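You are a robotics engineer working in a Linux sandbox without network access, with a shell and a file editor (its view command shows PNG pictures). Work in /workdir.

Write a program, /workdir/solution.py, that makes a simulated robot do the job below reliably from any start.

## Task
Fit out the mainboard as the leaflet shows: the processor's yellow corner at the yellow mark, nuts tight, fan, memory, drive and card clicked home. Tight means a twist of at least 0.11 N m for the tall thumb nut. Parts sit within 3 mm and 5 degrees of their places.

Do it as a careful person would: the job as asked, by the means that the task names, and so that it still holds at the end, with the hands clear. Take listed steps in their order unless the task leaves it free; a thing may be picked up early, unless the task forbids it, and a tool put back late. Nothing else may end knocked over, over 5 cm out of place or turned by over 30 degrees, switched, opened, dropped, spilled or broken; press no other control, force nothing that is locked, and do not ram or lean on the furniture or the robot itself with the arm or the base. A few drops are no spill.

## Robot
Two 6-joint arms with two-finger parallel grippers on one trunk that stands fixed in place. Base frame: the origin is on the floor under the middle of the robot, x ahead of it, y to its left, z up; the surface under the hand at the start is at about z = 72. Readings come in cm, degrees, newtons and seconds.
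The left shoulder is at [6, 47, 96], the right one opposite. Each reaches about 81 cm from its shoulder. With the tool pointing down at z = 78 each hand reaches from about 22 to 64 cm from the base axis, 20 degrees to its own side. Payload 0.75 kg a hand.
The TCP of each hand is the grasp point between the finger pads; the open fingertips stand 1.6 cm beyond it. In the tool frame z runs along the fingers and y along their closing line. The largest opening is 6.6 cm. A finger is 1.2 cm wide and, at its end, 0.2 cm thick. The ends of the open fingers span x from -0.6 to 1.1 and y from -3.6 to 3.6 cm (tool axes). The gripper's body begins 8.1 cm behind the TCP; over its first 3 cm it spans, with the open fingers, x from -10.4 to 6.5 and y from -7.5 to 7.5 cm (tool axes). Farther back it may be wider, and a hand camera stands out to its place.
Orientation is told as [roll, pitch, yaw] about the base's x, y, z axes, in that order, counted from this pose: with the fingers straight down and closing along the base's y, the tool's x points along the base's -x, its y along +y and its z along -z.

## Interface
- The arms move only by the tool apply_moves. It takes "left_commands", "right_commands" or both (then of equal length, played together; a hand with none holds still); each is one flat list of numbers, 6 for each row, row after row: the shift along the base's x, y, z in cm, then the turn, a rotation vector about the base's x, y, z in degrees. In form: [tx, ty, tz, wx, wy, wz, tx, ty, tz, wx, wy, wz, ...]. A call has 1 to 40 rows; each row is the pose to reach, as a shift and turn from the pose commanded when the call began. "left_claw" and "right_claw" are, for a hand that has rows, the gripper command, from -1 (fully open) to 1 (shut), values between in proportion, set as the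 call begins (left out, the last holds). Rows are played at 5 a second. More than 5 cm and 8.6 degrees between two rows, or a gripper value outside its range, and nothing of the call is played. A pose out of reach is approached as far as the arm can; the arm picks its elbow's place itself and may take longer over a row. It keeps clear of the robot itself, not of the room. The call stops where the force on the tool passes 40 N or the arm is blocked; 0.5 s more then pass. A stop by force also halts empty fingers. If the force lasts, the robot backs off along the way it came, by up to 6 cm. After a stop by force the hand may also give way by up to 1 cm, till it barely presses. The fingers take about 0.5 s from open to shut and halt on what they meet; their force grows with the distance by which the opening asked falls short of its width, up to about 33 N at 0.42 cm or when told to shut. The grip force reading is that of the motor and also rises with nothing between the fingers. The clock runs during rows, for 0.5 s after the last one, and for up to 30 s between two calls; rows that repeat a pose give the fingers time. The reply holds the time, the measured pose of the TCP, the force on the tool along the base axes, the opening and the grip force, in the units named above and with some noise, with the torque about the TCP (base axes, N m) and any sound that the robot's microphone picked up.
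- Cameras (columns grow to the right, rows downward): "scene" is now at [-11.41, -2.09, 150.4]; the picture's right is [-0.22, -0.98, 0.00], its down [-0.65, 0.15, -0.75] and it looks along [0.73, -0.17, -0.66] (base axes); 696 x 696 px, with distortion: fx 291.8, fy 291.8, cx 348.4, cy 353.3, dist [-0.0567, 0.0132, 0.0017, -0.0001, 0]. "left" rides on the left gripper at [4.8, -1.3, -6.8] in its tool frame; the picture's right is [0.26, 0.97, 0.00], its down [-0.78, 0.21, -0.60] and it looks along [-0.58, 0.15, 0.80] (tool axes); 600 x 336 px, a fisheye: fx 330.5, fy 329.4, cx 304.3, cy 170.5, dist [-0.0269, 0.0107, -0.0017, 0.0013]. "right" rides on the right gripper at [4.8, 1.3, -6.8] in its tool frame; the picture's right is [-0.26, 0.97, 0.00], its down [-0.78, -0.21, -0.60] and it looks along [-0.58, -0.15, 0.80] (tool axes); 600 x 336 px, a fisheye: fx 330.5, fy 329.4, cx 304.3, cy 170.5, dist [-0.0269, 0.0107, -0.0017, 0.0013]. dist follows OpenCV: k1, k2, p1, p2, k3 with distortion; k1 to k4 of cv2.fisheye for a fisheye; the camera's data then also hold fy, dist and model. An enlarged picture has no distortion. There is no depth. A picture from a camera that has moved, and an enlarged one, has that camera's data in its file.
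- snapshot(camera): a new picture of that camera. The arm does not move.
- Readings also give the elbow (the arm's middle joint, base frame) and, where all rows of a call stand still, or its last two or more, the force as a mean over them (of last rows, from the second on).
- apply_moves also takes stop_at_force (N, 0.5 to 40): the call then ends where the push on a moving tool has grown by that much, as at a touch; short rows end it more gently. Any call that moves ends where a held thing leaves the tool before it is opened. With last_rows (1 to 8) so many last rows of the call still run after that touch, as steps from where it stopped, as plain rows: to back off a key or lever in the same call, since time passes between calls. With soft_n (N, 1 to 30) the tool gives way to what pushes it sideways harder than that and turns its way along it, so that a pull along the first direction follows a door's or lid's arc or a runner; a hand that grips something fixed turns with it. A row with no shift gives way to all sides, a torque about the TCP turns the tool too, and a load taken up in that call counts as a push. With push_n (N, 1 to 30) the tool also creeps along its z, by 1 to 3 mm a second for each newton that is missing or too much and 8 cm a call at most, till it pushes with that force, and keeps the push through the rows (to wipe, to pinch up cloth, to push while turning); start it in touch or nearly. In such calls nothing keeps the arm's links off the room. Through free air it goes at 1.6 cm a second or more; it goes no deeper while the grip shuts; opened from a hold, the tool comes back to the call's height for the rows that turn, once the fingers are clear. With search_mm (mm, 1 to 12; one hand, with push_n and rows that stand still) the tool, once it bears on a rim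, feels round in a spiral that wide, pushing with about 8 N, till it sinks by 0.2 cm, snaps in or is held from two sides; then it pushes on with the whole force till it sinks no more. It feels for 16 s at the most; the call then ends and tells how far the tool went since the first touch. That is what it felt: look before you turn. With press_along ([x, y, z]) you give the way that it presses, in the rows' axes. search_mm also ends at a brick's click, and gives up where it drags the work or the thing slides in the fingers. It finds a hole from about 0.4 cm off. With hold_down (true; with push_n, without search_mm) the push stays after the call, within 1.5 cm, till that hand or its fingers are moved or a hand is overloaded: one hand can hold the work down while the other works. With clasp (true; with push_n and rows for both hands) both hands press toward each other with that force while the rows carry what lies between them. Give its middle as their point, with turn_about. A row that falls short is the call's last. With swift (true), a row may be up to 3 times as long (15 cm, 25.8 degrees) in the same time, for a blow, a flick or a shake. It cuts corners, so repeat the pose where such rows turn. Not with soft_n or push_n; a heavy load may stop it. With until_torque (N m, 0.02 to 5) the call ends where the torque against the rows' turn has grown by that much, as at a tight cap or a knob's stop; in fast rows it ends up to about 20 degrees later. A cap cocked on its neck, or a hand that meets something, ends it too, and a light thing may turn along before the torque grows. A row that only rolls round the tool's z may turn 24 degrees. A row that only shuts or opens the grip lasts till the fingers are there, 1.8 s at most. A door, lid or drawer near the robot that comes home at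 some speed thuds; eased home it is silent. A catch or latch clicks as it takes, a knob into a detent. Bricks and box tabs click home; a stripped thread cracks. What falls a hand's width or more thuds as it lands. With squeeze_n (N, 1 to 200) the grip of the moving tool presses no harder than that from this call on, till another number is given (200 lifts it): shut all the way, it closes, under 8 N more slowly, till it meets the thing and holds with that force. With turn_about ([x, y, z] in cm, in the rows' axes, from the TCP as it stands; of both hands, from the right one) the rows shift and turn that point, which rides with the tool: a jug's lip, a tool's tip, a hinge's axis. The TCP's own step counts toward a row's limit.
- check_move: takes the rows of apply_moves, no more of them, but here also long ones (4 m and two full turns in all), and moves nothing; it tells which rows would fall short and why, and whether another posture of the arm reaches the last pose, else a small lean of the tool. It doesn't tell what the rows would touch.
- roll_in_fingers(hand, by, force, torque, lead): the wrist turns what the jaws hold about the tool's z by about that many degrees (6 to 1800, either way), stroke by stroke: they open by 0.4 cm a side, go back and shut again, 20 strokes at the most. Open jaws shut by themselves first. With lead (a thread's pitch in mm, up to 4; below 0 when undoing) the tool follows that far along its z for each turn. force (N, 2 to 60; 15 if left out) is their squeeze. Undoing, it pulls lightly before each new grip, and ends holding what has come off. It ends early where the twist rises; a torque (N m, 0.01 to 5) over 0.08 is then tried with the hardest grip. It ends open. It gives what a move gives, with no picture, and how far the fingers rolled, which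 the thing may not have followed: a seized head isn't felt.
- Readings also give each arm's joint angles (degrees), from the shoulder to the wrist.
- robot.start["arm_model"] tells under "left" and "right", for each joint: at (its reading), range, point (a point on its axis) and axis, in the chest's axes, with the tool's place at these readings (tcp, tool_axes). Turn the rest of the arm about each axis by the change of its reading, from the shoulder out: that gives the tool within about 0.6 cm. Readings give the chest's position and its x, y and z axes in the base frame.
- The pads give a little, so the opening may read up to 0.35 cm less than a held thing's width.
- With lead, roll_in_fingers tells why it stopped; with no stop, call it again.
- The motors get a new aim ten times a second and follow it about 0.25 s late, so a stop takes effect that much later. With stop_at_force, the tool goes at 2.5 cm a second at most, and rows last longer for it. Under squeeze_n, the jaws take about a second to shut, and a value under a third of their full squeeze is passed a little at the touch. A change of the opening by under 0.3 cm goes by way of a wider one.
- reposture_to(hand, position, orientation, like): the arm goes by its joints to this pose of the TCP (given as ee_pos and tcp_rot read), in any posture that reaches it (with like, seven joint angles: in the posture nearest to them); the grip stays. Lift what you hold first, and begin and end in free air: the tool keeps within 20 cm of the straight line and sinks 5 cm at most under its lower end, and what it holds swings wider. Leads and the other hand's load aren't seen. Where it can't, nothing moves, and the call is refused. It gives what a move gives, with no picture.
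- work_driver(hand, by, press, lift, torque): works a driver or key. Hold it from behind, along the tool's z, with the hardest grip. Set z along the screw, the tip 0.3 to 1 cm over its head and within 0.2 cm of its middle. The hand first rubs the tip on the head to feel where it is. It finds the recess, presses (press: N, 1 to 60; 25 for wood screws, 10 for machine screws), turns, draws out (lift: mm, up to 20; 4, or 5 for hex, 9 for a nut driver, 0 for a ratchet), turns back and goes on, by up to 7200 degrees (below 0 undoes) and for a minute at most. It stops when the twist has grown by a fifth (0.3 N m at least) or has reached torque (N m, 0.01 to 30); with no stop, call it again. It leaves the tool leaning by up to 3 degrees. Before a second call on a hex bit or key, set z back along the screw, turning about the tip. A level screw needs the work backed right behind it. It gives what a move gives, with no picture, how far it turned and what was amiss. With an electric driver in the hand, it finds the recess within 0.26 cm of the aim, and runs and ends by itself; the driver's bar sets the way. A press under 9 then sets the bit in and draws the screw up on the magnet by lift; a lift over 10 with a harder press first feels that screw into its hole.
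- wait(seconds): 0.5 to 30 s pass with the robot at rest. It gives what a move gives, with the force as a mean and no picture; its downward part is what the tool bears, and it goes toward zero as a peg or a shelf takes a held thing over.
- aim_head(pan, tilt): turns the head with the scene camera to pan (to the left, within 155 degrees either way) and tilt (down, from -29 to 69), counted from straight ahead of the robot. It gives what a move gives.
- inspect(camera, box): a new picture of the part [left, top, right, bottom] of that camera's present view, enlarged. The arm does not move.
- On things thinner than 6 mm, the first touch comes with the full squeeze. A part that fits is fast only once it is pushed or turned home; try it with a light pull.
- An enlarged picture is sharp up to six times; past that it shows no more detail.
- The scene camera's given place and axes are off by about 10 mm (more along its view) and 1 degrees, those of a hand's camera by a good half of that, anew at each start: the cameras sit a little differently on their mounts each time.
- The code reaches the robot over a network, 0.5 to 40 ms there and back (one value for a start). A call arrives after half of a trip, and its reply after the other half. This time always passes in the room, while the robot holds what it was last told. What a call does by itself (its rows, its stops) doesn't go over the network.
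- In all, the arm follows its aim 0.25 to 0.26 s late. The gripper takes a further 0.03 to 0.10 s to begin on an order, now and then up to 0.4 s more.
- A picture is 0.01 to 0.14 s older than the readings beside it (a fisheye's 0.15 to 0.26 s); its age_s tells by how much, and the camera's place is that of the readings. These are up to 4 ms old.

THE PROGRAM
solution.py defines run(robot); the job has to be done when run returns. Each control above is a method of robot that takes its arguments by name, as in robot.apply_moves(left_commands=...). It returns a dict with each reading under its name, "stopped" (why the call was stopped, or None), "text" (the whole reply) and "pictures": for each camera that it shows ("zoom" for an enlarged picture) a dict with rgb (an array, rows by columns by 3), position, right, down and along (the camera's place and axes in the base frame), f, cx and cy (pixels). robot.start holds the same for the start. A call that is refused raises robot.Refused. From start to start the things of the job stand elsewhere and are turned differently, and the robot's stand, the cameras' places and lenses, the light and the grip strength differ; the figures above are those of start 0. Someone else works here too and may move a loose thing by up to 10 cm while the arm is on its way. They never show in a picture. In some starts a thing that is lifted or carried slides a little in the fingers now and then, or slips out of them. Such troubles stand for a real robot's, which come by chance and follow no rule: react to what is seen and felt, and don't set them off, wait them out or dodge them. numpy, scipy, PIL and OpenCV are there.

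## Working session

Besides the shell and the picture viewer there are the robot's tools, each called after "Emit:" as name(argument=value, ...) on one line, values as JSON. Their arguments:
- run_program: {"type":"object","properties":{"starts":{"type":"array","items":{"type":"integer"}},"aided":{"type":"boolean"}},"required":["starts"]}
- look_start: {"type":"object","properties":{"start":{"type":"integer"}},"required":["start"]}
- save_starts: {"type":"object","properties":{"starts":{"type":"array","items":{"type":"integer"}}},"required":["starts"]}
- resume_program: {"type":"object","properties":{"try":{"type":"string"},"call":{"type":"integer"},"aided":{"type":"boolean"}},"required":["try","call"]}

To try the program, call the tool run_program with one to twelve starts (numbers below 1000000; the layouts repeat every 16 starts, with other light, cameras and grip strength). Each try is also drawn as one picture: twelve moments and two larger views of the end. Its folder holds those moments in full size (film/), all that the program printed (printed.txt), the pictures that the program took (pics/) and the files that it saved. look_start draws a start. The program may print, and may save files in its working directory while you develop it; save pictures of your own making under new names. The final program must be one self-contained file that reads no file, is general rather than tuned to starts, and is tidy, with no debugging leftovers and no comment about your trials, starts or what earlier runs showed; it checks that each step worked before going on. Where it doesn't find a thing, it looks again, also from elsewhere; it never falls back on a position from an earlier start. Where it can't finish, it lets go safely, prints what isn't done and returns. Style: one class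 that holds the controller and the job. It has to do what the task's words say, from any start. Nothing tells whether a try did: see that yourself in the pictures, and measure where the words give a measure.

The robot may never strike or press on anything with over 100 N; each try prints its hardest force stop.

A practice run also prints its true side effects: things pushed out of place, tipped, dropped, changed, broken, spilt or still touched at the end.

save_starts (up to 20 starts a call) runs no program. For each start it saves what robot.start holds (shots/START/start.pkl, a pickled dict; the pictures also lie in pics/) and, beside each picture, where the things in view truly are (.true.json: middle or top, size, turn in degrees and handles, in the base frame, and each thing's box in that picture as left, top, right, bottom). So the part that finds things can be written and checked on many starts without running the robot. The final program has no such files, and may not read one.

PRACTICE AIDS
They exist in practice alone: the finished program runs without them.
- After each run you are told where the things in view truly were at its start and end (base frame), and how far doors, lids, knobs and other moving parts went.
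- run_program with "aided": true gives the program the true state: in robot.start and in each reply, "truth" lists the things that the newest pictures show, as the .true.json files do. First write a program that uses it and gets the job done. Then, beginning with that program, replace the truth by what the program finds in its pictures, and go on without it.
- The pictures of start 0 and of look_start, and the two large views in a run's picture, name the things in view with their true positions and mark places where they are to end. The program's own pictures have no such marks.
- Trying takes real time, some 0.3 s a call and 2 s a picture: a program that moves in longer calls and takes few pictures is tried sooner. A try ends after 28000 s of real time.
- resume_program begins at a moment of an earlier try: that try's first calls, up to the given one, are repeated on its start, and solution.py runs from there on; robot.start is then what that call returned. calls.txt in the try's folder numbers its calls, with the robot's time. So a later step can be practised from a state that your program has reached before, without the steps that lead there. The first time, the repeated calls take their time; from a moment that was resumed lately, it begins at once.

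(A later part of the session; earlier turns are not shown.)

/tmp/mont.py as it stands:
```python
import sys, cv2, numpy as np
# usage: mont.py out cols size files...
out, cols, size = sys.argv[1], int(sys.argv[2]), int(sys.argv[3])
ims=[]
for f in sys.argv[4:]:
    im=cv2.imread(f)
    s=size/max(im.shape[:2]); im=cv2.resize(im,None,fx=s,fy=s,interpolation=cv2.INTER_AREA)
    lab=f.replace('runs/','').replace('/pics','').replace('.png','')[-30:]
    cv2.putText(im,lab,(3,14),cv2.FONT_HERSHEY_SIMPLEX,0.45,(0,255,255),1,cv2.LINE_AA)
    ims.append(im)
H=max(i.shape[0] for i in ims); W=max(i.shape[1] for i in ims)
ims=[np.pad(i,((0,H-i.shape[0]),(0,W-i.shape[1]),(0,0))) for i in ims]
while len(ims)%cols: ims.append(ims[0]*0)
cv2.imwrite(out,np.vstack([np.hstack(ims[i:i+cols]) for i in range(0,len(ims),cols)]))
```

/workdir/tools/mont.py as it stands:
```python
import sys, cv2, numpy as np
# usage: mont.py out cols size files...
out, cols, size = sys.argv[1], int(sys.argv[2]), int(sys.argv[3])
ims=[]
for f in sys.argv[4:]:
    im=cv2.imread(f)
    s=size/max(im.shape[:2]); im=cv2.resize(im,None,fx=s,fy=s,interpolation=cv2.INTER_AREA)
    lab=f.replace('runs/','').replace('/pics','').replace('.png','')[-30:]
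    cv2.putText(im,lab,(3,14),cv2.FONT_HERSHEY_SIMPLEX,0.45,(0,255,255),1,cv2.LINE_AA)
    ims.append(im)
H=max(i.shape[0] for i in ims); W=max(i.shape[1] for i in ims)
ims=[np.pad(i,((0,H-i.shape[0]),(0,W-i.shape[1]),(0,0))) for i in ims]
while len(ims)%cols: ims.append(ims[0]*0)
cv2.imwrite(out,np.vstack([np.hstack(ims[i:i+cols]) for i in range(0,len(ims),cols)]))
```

View /workdir/view/m.png

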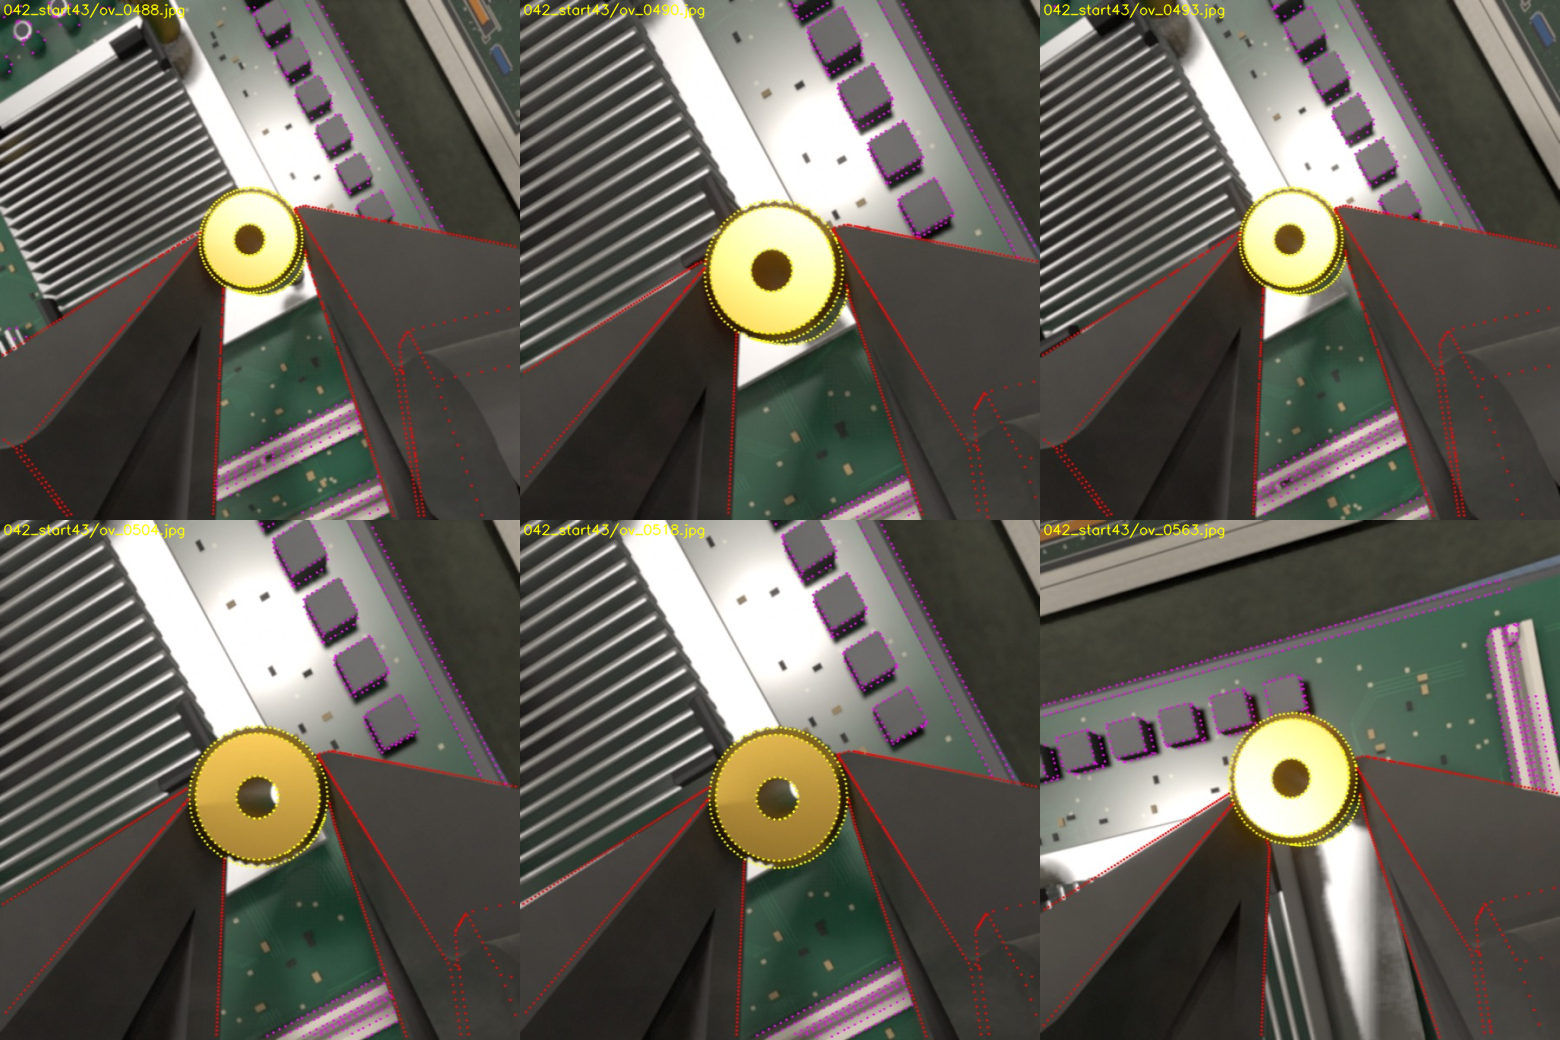

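```bash
cd /workdir; grep "stroke\|learn\|MISHAP\|stance\|apply_moves" runs/042*/log.txt | awk '{n=substr($1,2)+0} (n>=157 && n<=175) || (n>=325 && n<=400) || (n>=584 && n<=640) || (n>=715 && n<=735) || (n>=801 && n<=850)' | cut -c1-180; python tools/mont.py view/m.png 3 500 runs/042*/ov_0051.jpg runs/042*/ov_0056.jpg runs/042*/ov_0061.jpg runs/042*/ov_0715.jpg runs/042*/ov_0734.jpg runs/042*/ov_0137.jpg
```

```text
[157 461s] learn 0.74 1083 [-0.07  0.05 -0.    0.15  0.31 -0.02]
[157 461s] stance 70 left [120  36 180] 38.9 [ 41.  67.  36.  16.  44. -27.]
[157 461s] stance 40 left [135  36  72] 27.1 [  44.   65.   40.    1.   39. -109.]
[157 461s] stance 20 right [225  30 192] 15.3 [ 41.  58.  51.   2.  41. -15.]
[160 478s] learn 0.73 1988 [ 0.01 -0.03 -0.01 -0.34 -0.11 -0.12]
[164 484s] stroke 39 twist 0.148 0.181 astray [-0.01  0.09  0.  ] [-0.11  0.   -0.07] [ 0.08 -0.02  0.  ] 1.49 32.9 
[167 487s] stroke 39 twist 0.228 0.181 astray [-0.05  0.03  0.02] [-0.04  0.03 -0.05] [ 0.11 -0.    0.  ] 1.47 32.9 
[170 490s] stroke 39 twist 0.11 0.18 astray [-0.04 -0.05 -0.01] [-0.    0.1   0.03] [0.13 0.01 0.  ] 1.47 32.7 
[173 494s] stroke 39 twist 0.127 0.18 astray [-0.14  0.06 -0.1 ] [-0.02  0.05  0.  ] [0.15 0.04 0.  ] 1.48 32.7 
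[325 658s] stroke 39 twist -0.017 0.183 astray [-0.06  0.09  0.04] [ 0.02  0.03 -0.  ] [0.58 0.05 0.  ] 1.48 33.2 
[328 661s] stroke 39 twist -0.007 0.182 astray [-0.09 -0.03 -0.06] [0.05 0.05 0.06] [0.59 0.05 0.  ] 1.47 33.1 
[331 664s] stroke 39 twist 0.015 0.179 astray [-0.09 -0.02 -0.16] [0.03 0.03 0.13] [0.6  0.05 0.  ] 1.47 32.5 
[334 668s] stroke 39 twist -0.02 0.178 astray [ 0.01  0.06 -0.02] [-0.02  0.   -0.02] [0.62 0.05 0.  ] 1.48 32.4 
[336 671s] stance 20 right [240  33   0] 14.7 [ 38.  59.  52.  17.  40. 150.]
[338 678s] learn 0.62 2062 [ 0.43 -0.   -0.03 -0.7  -0.21 -1.21]
[344 688s] stroke 40 twist 0.376 0.214 astray [-0.09 -0.05 -0.03] [-0.16  0.07 -0.14] [ 0.09 -0.02  0.  ] 1.47 32.8 
[347 692s] stroke 40 twist 0.184 0.212 astray [-0.17 -0.08 -0.05] [-0.1   0.07 -0.04] [0.11 0.04 0.  ] 1.49 32.5 
[350 696s] stroke 40 twist 0.204 0.213 astray [-0.13  0.04 -0.01] [-0.1   0.04 -0.03] [0.14 0.08 0.  ] 1.45 32.7 
[353 700s] stroke 40 twist 0.184 0.217 astray [-0.13  0.01 -0.04] [-0.07  0.04 -0.02] [0.17 0.12 0.  ] 1.43 33.2 
[356 704s] stroke 40 twist 0.332 0.219 astray [-0.17  0.02 -0.07] [-0.08  0.03 -0.03] [0.21 0.14 0.  ] 1.45 33.5 
[359 708s] stroke 40 twist 0.302 0.216 astray [-0.24  0.01 -0.13] [-0.04  0.05  0.01] [0.24 0.17 0.  ] 1.43 33.1 
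[364 716s] stroke 40 twist 0.337 0.216 astray [-0.29 -0.   -0.23] [-0.17  0.   -0.24] [0.28 0.18 0.  ] 1.32 33.1 
[367 720s] stroke 40 twist 0.455 0.213 astray [-0.1   0.02  0.15] [-0.16 -0.05 -0.36] [0.26 0.23 0.  ] 1.26 32.7 
[370 724s] stroke 40 twist 0.373 0.216 astray [-0.13  0.04  0.18] [-0.1  -0.02 -0.37] [0.26 0.27 0.  ] 1.26 33.1 
[373 728s] stroke 40 twist 0.418 0.214 astray [-0.11 -0.05  0.23] [-0.1  -0.05 -0.38] [0.27 0.29 0.  ] 1.23 32.8 
[373 728s] MISHAP the fingers slid off the nut
[376 733s] stance 20 right [240  33   0] 15.2 [ 38.  60.  50.  16.  41. 152.]
[378 734s] learn 0.62 1689 [-0.21 -0.18 -0.05 -0.08 -0.21 -0.2 ]
[382 741s] stroke 40 twist 0.386 0.217 astray [-0.09 -0.02  0.12] [-0.09  0.12 -0.06] [ 0.11 -0.03  0.  ] 1.47 33.3 
[385 745s] stroke 40 twist 0.289 0.216 astray [-0.06  0.11  0.06] [-0.12  0.01 -0.03] [0.14 0.02 0.  ] 1.5 33.1 
[388 749s] stroke 40 twist 0.539 0.217 astray [-0.05  0.18  0.03] [-0.19 -0.05 -0.1 ] [0.17 0.05 0.  ] 1.47 33.2 
[391 753s] stroke 40 twist 0.349 0.214 astray [-0.11  0.1  -0.02] [-0.11  0.    0.01] [0.19 0.09 0.  ] 1.42 32.8 
[394 757s] stroke 40 twist 0.237 0.217 astray [-0.1   0.12 -0.06] [-0.1  -0.02  0.03] [0.21 0.11 0.  ] 1.47 33.2 
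[397 762s] stroke 40 twist 0.167 0.217 astray [-0.19  0.01 -0.22] [-0.09 -0.03  0.04] [0.25 0.13 0.  ] 1.45 33.3 
[400 765s] stroke 40 twist 0.339 0.215 astray [-0.14  0.22 -0.07] [-0.17 -0.08 -0.07] [0.29 0.13 0.  ] 1.46 33.0 
[584 1144s] learn 0.68 2234 [-0.02 -0.01  0.02 -0.04  0.23 -0.19]
[584 1144s] stance 161 right [240  18 156] 3.7 [33. 56. 53.  8. 57. -2.]
[584 1144s] stance 70 right [225  15 168] 4.8 [35. 57. 50.  2. 60.  6.]
[584 1144s] stance 40 right [240  18 180] 6.6 [ 33.  56.  53.   8.  57. -26.]
[584 1144s] stance 20 right [240  18 180] 10.3 [ 33.  56.  53.   8.  57. -26.]
[586 1152s] learn 0.75 1521 [-0.02 -0.02  0.14 -0.18  0.14 -0.03]
[590 1161s] stroke 321 twist 0.058 0.069 astray [-0.01 -0.08 -0.15] [0.04 0.04 0.17] [-0.01  0.02  0.  ] 1.46 32.7 
[593 1169s] stroke 321 twist 0.103 0.07 astray [ 0.13  0.09 -0.03] [-0.01 -0.06 -0.06] [-0.    0.02  0.  ] 1.47 33.5 
[596 1177s] stroke 321 twist 0.081 0.069 astray [-0.09 -0.01 -0.17] [-0.02  0.06  0.17] [ 0.02 -0.    0.  ] 1.46 32.9 
[599 1185s] stroke 321 twist 0.163 0.069 astray [0.08 0.18 0.04] [-0.14 -0.11 -0.25] [ 0.02 -0.06  0.  ] 1.48 32.8 
[602 1193s] stroke 321 twist 0.159 0.07 astray [-0.01 -0.11  0.03] [ 0.02  0.13 -0.06] [-0.01 -0.07  0.  ] 1.46 33.2 
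[605 1201s] stroke 321 twist 0.195 0.07 astray [-0.01  0.23  0.2 ] [-0.06 -0.01 -0.27] [-0.02 -0.09  0.  ] 1.44 33.4 
[608 1209s] stroke 321 twist 0.153 0.07 astray [-0.09  0.16  0.16] [ 0.01  0.12 -0.17] [-0.04 -0.1   0.  ] 1.46 33.5 
[610 1212s] stance 20 right [240  15 216] 11.0 [ 34.  58.  48.   6.  61. -60.]
[612 1220s] learn 0.79 2153 [-0.06 -0.05 -0.07  0.36  0.13 -0.18]
[616 1227s] stroke 40 twist 0.089 0.049 astray [ 0.17 -0.02  0.03] [-0.03 -0.01 -0.1 ] [-0.04 -0.02  0.  ] 1.46 33.1 
[619 1231s] stroke 40 twist 0.27 0.048 astray [-0.11 -0.21  0.02] [ 0.03  0.16 -0.09] [-0.04 -0.01  0.  ] 1.48 32.7 
[622 1235s] stroke 40 twist 0.202 0.049 astray [-0.12  0.05  0.04] [-0.    0.04 -0.04] [-0.01  0.01  0.  ] 1.46 33.0 
[625 1239s] stroke 40 twist 0.207 0.048 astray [ 0.   -0.07  0.05] [ 0.02  0.05 -0.09] [-0.01  0.02  0.  ] 1.46 32.9 
[628 1244s] stroke 40 twist 0.257 0.049 astray [-0.16 -0.09  0.04] [ 0.01  0.06 -0.12] [0.   0.02 0.  ] 1.44 33.1 
[631 1247s] stroke 40 twist 0.228 0.049 astray [-0.12 -0.14 -0.04] [ 0.02  0.06 -0.05] [0.05 0.04 0.  ] 1.46 33.4 
[634 1251s] stroke 40 twist 0.246 0.049 astray [-0.15 -0.08  0.01] [ 0.04  0.1  -0.11] [0.08 0.06 0.  ] 1.48 33.5 
[640 1261s] stroke 40 twist 0.175 0.049 astray [-0.2  -0.24 -0.29] [-0.03  0.04  0.01] [0.09 0.05 0.  ] 1.48 33.3 
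[715 1391s] learn 0.76 846 [ 0.02 -0.08 -0.08  0.06 -0.34 -0.06]
[715 1391s] stance 161 left [135  30 180] 6.9 [48. 58. 52. -1. 40.  1.]
[715 1391s] stance 70 left [135  30 180] 8.1 [48. 58. 52. -1. 40.  1.]
[715 1391s] stance 40 right [255  18  24] 9.2 [ 42.  59.  47.  10.  60. 123.]
[715 1391s] stance 20 right [240  18  24] 12.4 [ 43.  57.  51.   5.  56. 141.]
[717 1400s] learn 0.79 3158 [ 0.14  0.11 -0.03  0.02 -0.22  0.27]
[724 1415s] stroke 321 twist 0.087 0.181 astray [-0.04  0.02 -0.27] [-0.47  0.08 -0.19] [-0.16 -0.09  0.  ] 1.41 33.0 
[729 1425s] MISHAP the fingers slid off the nut
[734 1435s] learn 0.75 864 [ 0.22 -0.11 -0.12  0.13  0.24 -0.52]
[734 1435s] MISHAP the nut isn't where it was
[801 1598s] learn 0.64 477 [ 0.11 -0.12  0.11 -0.13 -0.09  0.46]
[801 1598s] stance 161 left [135  30 180] 7.1 [48. 59. 51.  0. 40. -0.]
[801 1598s] stance 70 left [135  30 180] 8.3 [48. 59. 51.  0. 40. -0.]
[801 1598s] stance 40 right [255  18  24] 9.2 [ 42.  59.  47.  10.  60. 123.]
[801 1598s] stance 20 right [240  18  24] 12.4 [ 43.  57.  51.   5.  56. 141.]
[803 1608s] learn 0.79 3250 [0.12 0.06 0.05 0.1  0.07 0.43]
[810 1623s] stroke 321 twist -0.013 0.183 astray [ 0.15 -0.07  0.16] [ 0.02  0.23 -0.06] [-0.14 -0.07  0.  ] 1.46 33.2 
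[814 1633s] stroke 321 twist -0.019 0.181 astray [ 0.22  1.34 -1.11] [ 0.13 -0.05  0.29] [-0.06  0.06  0.  ] 1.61 32.9 
[817 1641s] stroke 321 twist -0.013 0.181 astray [ 0.27  0.1  -0.13] [0.03 0.05 0.16] [-0.09  0.05  0.  ] 1.59 32.9 
[820 1650s] stroke 321 twist 0.001 0.18 astray [ 0.11 -0.07 -0.01] [0.08 0.05 0.09] [-0.14  0.05  0.  ] 1.58 32.7 
[823 1658s] stroke 321 twist 0.012 0.182 astray [ 0.27 -0.12  0.1 ] [-0.06  0.08 -0.07] [-0.15  0.08  0.  ] 1.63 33.1 
[826 1666s] stroke 321 twist -0.036 0.183 astray [ 0.06  0.07 -0.02] [0.11 0.04 0.01] [-0.19  0.07  0.  ] 1.6 33.2 
[829 1674s] stroke 321 twist 0.128 0.182 astray [ 0.27 -0.05  0.18] [-0.03  0.08 -0.18] [-0.22  0.1   0.  ] 1.61 33.1 
[831 1678s] stance 20 right [240  15  36] 13.3 [ 44.  60.  45.   4.  61. 130.]
[834 1691s] learn 0.69 2748 [-0.14  0.1   0.09 -0.39 -0.03  0.57]
[838 1697s] stroke 40 twist 0.181 0.049 astray [-0.06  0.02 -0.26] [-0.04 -0.17  0.14] [0.02 0.01 0.  ] 1.48 33.2 
[841 1702s] stroke 40 twist 0.237 0.048 astray [ 0.   -0.02 -0.01] [-0.05 -0.04 -0.02] [0.04 0.02 0.  ] 1.49 32.6 
[844 1706s] stroke 40 twist 0.226 0.049 astray [-0.13  0.02 -0.12] [-0.04 -0.06  0.03] [0.04 0.04 0.  ] 1.48 33.1 
[847 1710s] stroke 40 twist 0.108 0.049 astray [-0.13 -0.04 -0.25] [-0.02 -0.11  0.17] [0.06 0.06 0.  ] 1.49 33.1 
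[850 1714s] stroke 40 twist 0.201 0.049 astray [ 0.06  0.06 -0.08] [-0.05 -0.08  0.02] [0.04 0.04 0.  ] 1.46 33.3 
```

View /workdir/view/m.png

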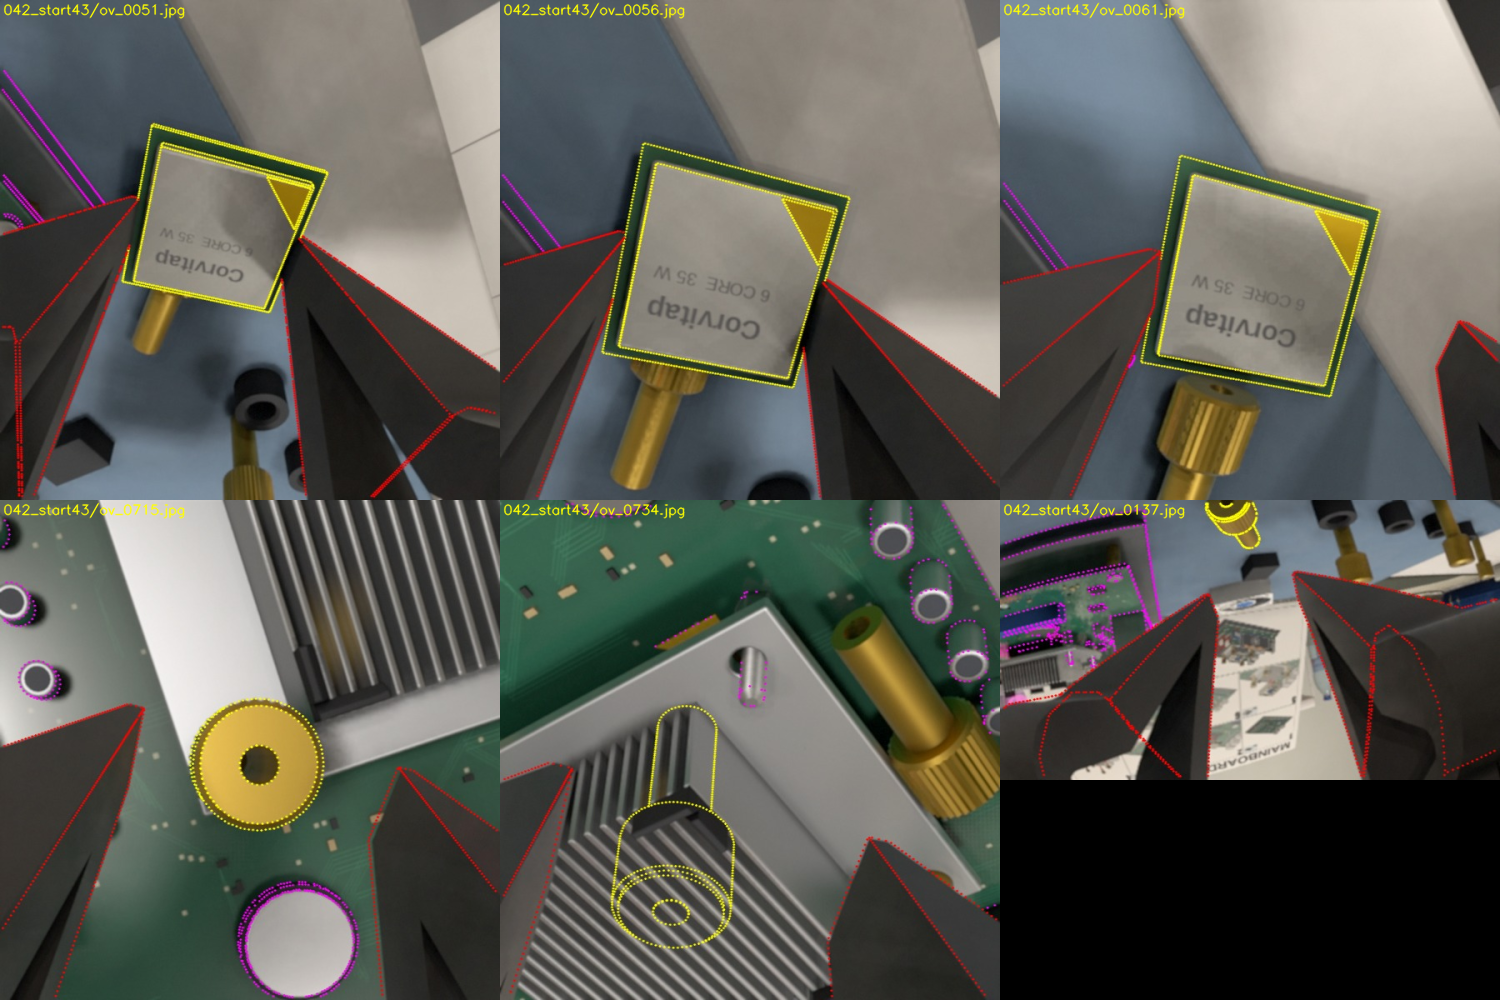

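```bash
cd /workdir; wc -l src/*; cat tools/dev.sh tools/res.sh tools/ed.py; cat dev/harness.py
```

```text
   73 src/a_geo.py
  129 src/b_solids.py
  143 src/c_models.py
  288 src/d_vision.py
   60 src/e_arm.py
   60 src/e_parts.py
  409 src/f_class.py
  495 src/g_handle.py
 1657 total
#!/bin/bash
# dev.sh 'python statements on f'
python - "$@" <<'P'
import sys
open('/workdir/solution.py','w').write(f'''exec(open('/workdir/dev/harness.py').read())
def run(robot):
    R=Proxy(robot); R.say('wall', time.strftime('%X')); f=Fitter(R); {sys.argv[1] if len(sys.argv)>1 else 'pass'}
    f.run(); R.say('wall', time.strftime('%X'))
    pickle.dump(R.log,open('log.pkl','wb'))
''')
P
#!/bin/bash
# res.sh run call [pre]
python - "$@" <<'P'
import sys
s=open('/workdir/dev/resume.py').read().replace('RUN',sys.argv[1]).replace('CALL',sys.argv[2]).replace('PRE',sys.argv[3] if len(sys.argv)>3 else 'pass')
open('/workdir/solution.py','w').write(s)
P
def sub(f,a,b,n=1):
    s=open(f).read(); assert s.count(a)>=1,(f,a); open(f,'w').write(s.replace(a,b) if n==0 else s.replace(a,b,n))
A,B,C,D,EA,EP,F,G=['/workdir/src/'+x+'.py' for x in ('a_geo','b_solids','c_models','d_vision','e_arm','e_parts','f_class','g_handle')]
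H='/workdir/dev/harness.py'
exec(open('/workdir/dev/lib.py').read())
exec(compile(''.join(open(f).read() for f in sorted(glob.glob('/workdir/src/[f-y]_*.py'))), 'fitter', 'exec'))
import traceback
class Proxy:
    def __init__(s, robot):
        s.robot, s.start, s.Refused, s.log, s.n = robot, robot.start, robot.Refused, [], 0
        s.file = open('log.txt', 'w'); s.t0 = time.time(); s.now = robot.start.get('time_s', 0)
    def say(s, *a): print(f'[{s.n} {s.now:.0f}s]', *a, file=s.file, flush=True)
    def __getattr__(s, name):
        def call(**k):
            r = getattr(s.robot, name)(**k); s.n += 1; s.now = r.get('time_s', s.now)
            s.log.append((name, k, {a: b for a, b in r.items() if a != 'pictures'}))
            if name not in ('snapshot', 'inspect'):
                odd = [l for l in r['text'].split('\n') if not l.startswith(('time_s', 'left_', 'right_', 'chest', 'head pan', 'left joints allow', 'right joints allow'))]
                odd = [l.replace('(the readings are from after the stop); the commanded pose is now the measured one', '') for l in odd if l and not l.startswith('stops so far')]
                if odd: s.say(name, odd)
            return r
        return call
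def truth_things(f, truth):
    b = np.array([t['centre'] for t in truth if t['name'] == 'test mainboard'][0]); B = pose([b[0], b[1], 72])
    return B, [(KIND[t['name']], inv(B) @ true_pose(t), t) for t in truth if t['name'] in KIND]
def _say(self, *a): self.robot.say(*a)
def _show(self, view, thing=None, T=None, prior=None):
    v = Record(**vars(view) | dict(rgb=cv2.imencode('.png', view.rgb.astype(np.uint8))[1], blurred={}, jaws=None))
    pickle.dump((v, thing and thing.kind.name, T, prior, [(t.kind.name, self.pose_of(t)) for t in self.things if t is not thing], [(self.tool(h), self.opening(h), h.held is thing) for h in self.hands if h.camera.pose is view.pose]), open(f'view_{self.robot.n:04d}.pkl', 'wb'))
    things = [(self.board, np.eye(4))] + ([(thing.form, T)] if thing is not None else []) + ([view.jaws] if view.jaws else [])
    cv2.imwrite(f'ov_{self.robot.n:04d}.jpg', overlay(view, things, self.in_the_way(view, thing)[:-1] + self.bench[1:], s=1, count=400), [1, 92])
Fitter.say, Fitter.show = _say, _show
def _nut_truth(self, thing):
    if not getattr(self.robot, 'watch', False): return ''
    x = [x for x in self.robot.snapshot(camera=self.move.hand.side)['truth'] if x['name'] == 'tall thumb nut']
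    p = place(inv(self.base), thing.pose[:3, 3]); a = min(x, key=lambda a: np.linalg.norm(np.array(a['centre']) - p), default=None)
    return a and (a['centre'], a['yaw'])
Fitter.nut_truth = _nut_truth
def checkpoint(f, name=''):
    class Pk(pickle.Pickler):
        def persistent_id(s, o):
            for k in f.kinds:
                if o is k: return ('kind', k.name)
                if o is k.form: return ('form', k.name)
    d = {k: v for k, v in f.__dict__.items() if k not in ('robot', 'bench', 'room', 'board', 'kit', 'kinds')}
    for v in [f.scene] + [h.camera for h in f.hands]: v.blurred = {}; v.rgb = np.zeros(v.rgb.shape, np.uint8)
    d['reply'] = {k: v for k, v in f.reply.items() if k != 'pictures'}
    import gzip
    with gzip.open(f'state_{f.robot.n}.pkl', 'wb') as o: Pk(o).dump(d)
    f.say('checkpoint', name)
def restore(R, run, call):
    import gzip
    f = Fitter.__new__(Fitter); f.kinds = parts(); K = {k.name: k for k in f.kinds}
    class Up(pickle.Unpickler):
        def persistent_load(s, p): return K[p[1]] if p[0] == 'kind' else K[p[1]].form
    f.__dict__.update(Up(gzip.open(glob.glob(f'/workdir/runs/{run}*/state_{call}.pkl')[0], 'rb')).load())
    f.robot = R; R.n = call; R.now = f.reply['time_s']
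    f.board, f.kit, f.room = shape(mainboard()), shape(kit_board()), shape(surroundings(), 50); f.bench = [(f.board, np.eye(4)), (f.kit, np.eye(4))]
    return f
def aided_start(R):
    f = Fitter(R); B, TH = truth_things(f, R.start['truth']); f.base = inv(B)
    for k, T, t in TH: next(x for x in f.things if x.kind.name == k and x.pose is None).pose = T
    return f
```

```bash
cd /workdir; cat src/a_*.py src/b_*.py
```

```text
from types import SimpleNamespace as Record

import cv2
import numpy as np
from scipy.spatial import ConvexHull
from scipy.spatial.transform import Rotation

# ---------------------------------------------------------------- poses (4 x 4, cm)

X, Y, Z = np.eye(3)
DEG = np.pi / 180


def pose(at=(0, 0, 0), turn=(0, 0, 0)):
    """A pose from a place and a rotation, given as a matrix or as a rotation vector in degrees."""
    turn = np.array(turn, float)
    T = np.eye(4)
    T[:3, :3] = turn if turn.ndim == 2 else Rotation.from_rotvec(turn, degrees=True).as_matrix()
    T[:3, 3] = at
    return T


def offset(step):
    return pose(step[:3], step[3:])


def inv(T):
    return np.linalg.inv(T)


def unit(v):
    return v / (np.linalg.norm(v, axis=-1, keepdims=True) + 1e-12)


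def place(T, points):
    return np.asarray(points, float) @ T[:3, :3].T + T[:3, 3]


def nudge(T, step):
    """T shifted by step[:3] and turned about its own origin by step[3:] (degrees), in the outer axes."""
    moved = pose(turn=step[3:]) @ T
    moved[..., :3, 3] = T[..., :3, 3] + step[:3]
    return moved


def step_to(goal, T):
    """The step that nudges T to goal."""
    turn = Rotation.from_matrix(goal[:3, :3] @ T[:3, :3].T).as_rotvec(degrees=True)
    return np.r_[goal[:3, 3] - T[:3, 3], turn]


def shifted(T, by):
    return pose(by) @ T


def spread(shift, turn):
    """The covariance of a step, from standard deviations in cm and degrees."""
    return np.diag(np.r_[np.broadcast_to(shift, 3), np.broadcast_to(turn, 3)].astype(float) ** 2)


def cross_matrix(v):
    return np.cross(np.asarray(v)[..., None, :], -np.eye(3))


def lever(offset):
    """Turns a step about one point into the same motion as a step about a point offset from it."""
    return np.block([[np.eye(3), -DEG * cross_matrix(offset)], [np.zeros((3, 3)), np.eye(3)]])


def spread_about(pivot, T, axes, shift, turn):
    """The covariance of steps of T when it may shift along the axes of another pose, and turn about them at a pivot."""
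    carry = lever(T[:3, 3] - pivot) @ np.kron(np.eye(2), axes[:3, :3])
    return carry @ spread(shift, turn) @ carry.T

# ---------------------------------------------------------------- shapes made of convex solids

FACES = 26


def box(x, y, z, colour):
    """A box between the given limits; a single number stands for plus and minus that."""
    x, y, z = [(-v, v) if np.isscalar(v) else v for v in (x, y, z)]
    return np.array([[a, b, c] for a in x for b in y for c in z], float), colour


def prism(outline, z, colour):
    return np.array([[a, b, c] for a, b in outline for c in z], float), colour


def disc(radius, z, colour, sides=FACES - 2):
    angles = np.arange(sides) * 2 * np.pi / sides
    return prism(radius * np.c_[np.cos(angles), np.sin(angles)], z, colour)


def moved(solids, at=(0, 0, 0), turn=(0, 0, 0)):
    T = pose(at, turn)
    return [(place(T, corners), colour) for corners, colour in solids]


def copies(solids, places):
    return [s for at in places for s in moved(solids, (*at, 0))]


def shape(solids, spacing=0.05):
    """Prepares solids for ray casting (face planes) and for fitting (points along their edges)."""
    planes, edges, first = [], [], 0
    for corners, _ in solids:
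        hull = ConvexHull(corners)
        faces = hull.equations[np.unique(hull.equations.round(5), axis=0, return_index=True)[1]]
        planes.append(np.r_[faces, np.repeat(faces[:1], FACES - len(faces), 0)])
        for f, others in enumerate(hull.neighbors):
            for k, g in enumerate(others):
                a, b = hull.equations[[f, g], :3]
                if g > f and a @ b < 0.9999:
                    edges.append([*(first + np.delete(hull.simplices[f], k)), *a, *b])
        first += len(corners)
    corners, edges = np.concatenate([c for c, _ in solids]), np.array(edges)
    ends = edges[:, :2].astype(int)
    run = corners[ends[:, 1]] - corners[ends[:, 0]]
    length = np.linalg.norm(run, axis=1)
    count = np.maximum(length / spacing, 1).astype(int) * (length > 0.03)
    edge = np.repeat(np.arange(len(edges)), count)
    part = (np.arange(len(edge)) - (np.cumsum(count) - count)[edge] + 0.5) / count[edge]
    low, high = (np.array([pick(c, 0) for c, _ in solids]) for pick in (np.min, np.max))
    centre = (low.min(0) + high.max(0)) / 2
    radius = np.linalg.norm(corners - centre, axis=1).max()
    return Record(planes=np.array(planes), colours=np.array([c for _, c in solids], float), low=low, high=high,
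                  centre=centre, radius=radius, grain=max(radius / 14, 0.25),
                  solids=[c for c, _ in solids], corners=corners, points=corners[ends[edge, 0]] + part[:, None] * run[edge],
                  ends=ends[edge], part=part,  #DEV
                  along=unit(run)[edge], weight=(length / np.maximum(count, 1))[edge],
                  normals=edges[edge, 2:].reshape(-1, 2, 3))


def cast(form, eye, rays):
    """Where rays from eye first meet a shape: the multiple of each ray, the solid and the face's normal."""
    rays32 = np.where(np.abs(rays) < 1e-9, 1e-9, rays).astype(np.float32)
    near, far = np.zeros((len(rays), len(form.low)), np.float32), np.float32(np.inf)
    for k in range(3):
        a, b = ((side[:, k] - eye[k]).astype(np.float32) / rays32[:, k, None] for side in (form.low, form.high))
        near, far = np.maximum(near, np.minimum(a, b)), np.minimum(far, np.maximum(a, b))
    ray, solid = np.nonzero(near <= far + 1e-5)
    slope = np.einsum('pfk,pk->pf', form.planes[solid, :, :3], rays[ray])
    slope[np.abs(slope) < 1e-12] = 1e-12
    reach = -(form.planes[..., :3] @ eye + form.planes[..., 3])[solid] / slope
    entry = np.where(slope < 0, reach, -np.inf)
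    face, depth = entry.argmax(1), entry.max(1)
    hit = np.flatnonzero((depth > 0) & (depth <= np.where(slope > 0, reach, np.inf).min(1)))
    hit = hit[np.argsort(-depth[hit])]
    out = Record(depth=np.full(len(rays), np.inf), solid=np.full(len(rays), -1), normal=np.zeros((len(rays), 3)))
    out.depth[ray[hit]], out.solid[ray[hit]] = depth[hit], solid[hit]
    out.normal[ray[hit]] = form.planes[solid[hit], face[hit], :3]
    return out


def distance(form, T, points, wide=1.0):
    """How near the points come to the boxes round a shape's solids; level distances count `wide` times less."""
    points = place(inv(T), points)
    scale = np.where(np.abs(T[2, :3]) > 0.7, 1, 1 / wide)
    points = points[(np.maximum(form.low.min(0) - points, points - form.high.max(0)) * scale).max(1) < 3]
    out = np.maximum(form.low - points[:, None], points[:, None] - form.high) * scale
    return np.min(np.linalg.norm(out.clip(0), axis=2) + out.max(2).clip(None, 0), initial=3)


def apart(form, T, points):
    """The least by which the points lie outside a shape's solids."""
    return (form.planes[..., :3] @ place(inv(T), points).T + form.planes[..., 3:]).max(1).min()


def skin(form):
    """Points on the box round a shape, about a centimetre apart along its edges."""
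    low, high = form.low.min(0), form.high.max(0)
    grid = np.stack(np.meshgrid(*(np.linspace(a, b, int(b - a) + 2) for a, b in zip(low, high))), -1).reshape(-1, 3)
    return grid[((grid == low) | (grid == high)).sum(1) > 1]


def height_map(things):
    """The heights of things (shape, pose) over the table, in cells of a millimetre."""
    heights = np.zeros((1200, 600), np.float32)
    for corners in sorted((place(T, c) for form, T in things for c in form.solids), key=lambda c: c[:, 2].max()):
        outline = cv2.convexHull((corners[:, :2] * 10 + (300, 600)).round().astype(np.int32))
        cv2.fillConvexPoly(heights, outline, float(corners[:, 2].max()))
    return heights


def height_at(heights, points):
    cells = (points[..., :2] * 10 + (300, 600)).round().astype(int)
    return heights[cells[..., 1].clip(0, 1199), cells[..., 0].clip(0, 599)]


def lower_along(form, T, ray, heights):
    """T moved along a ray to the nearest place where the shape rests on the heights."""
    corners = place(T, form.corners)
    low, high = corners.min(0), corners.max(0)
    eye = (low + high) / 2 - 500 * Z
    rays = np.stack(np.meshgrid(*(np.arange(a, b, 0.15) for a, b in zip(low[:2], high[:2])), low[2]), -1).reshape(-1, 3) - eye
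    depth = cast(form, place(inv(T), eye), rays @ T[:3, :3]).depth
    under = eye + (rays * depth.clip(0, 9)[:, None])[np.isfinite(depth)]
    moves = np.arange(low[2] - 12, low[2] + 0.3, 0.03)[:, None] * ray / -ray[2]
    points = under + moves[:, None]
    free = np.percentile(points[..., 2] - height_at(heights, points), 1, axis=1) > 0
    return shifted(T, min(moves[:-1][free[:-1] & ~free[1:]], key=np.linalg.norm, default=np.zeros(3)))
```

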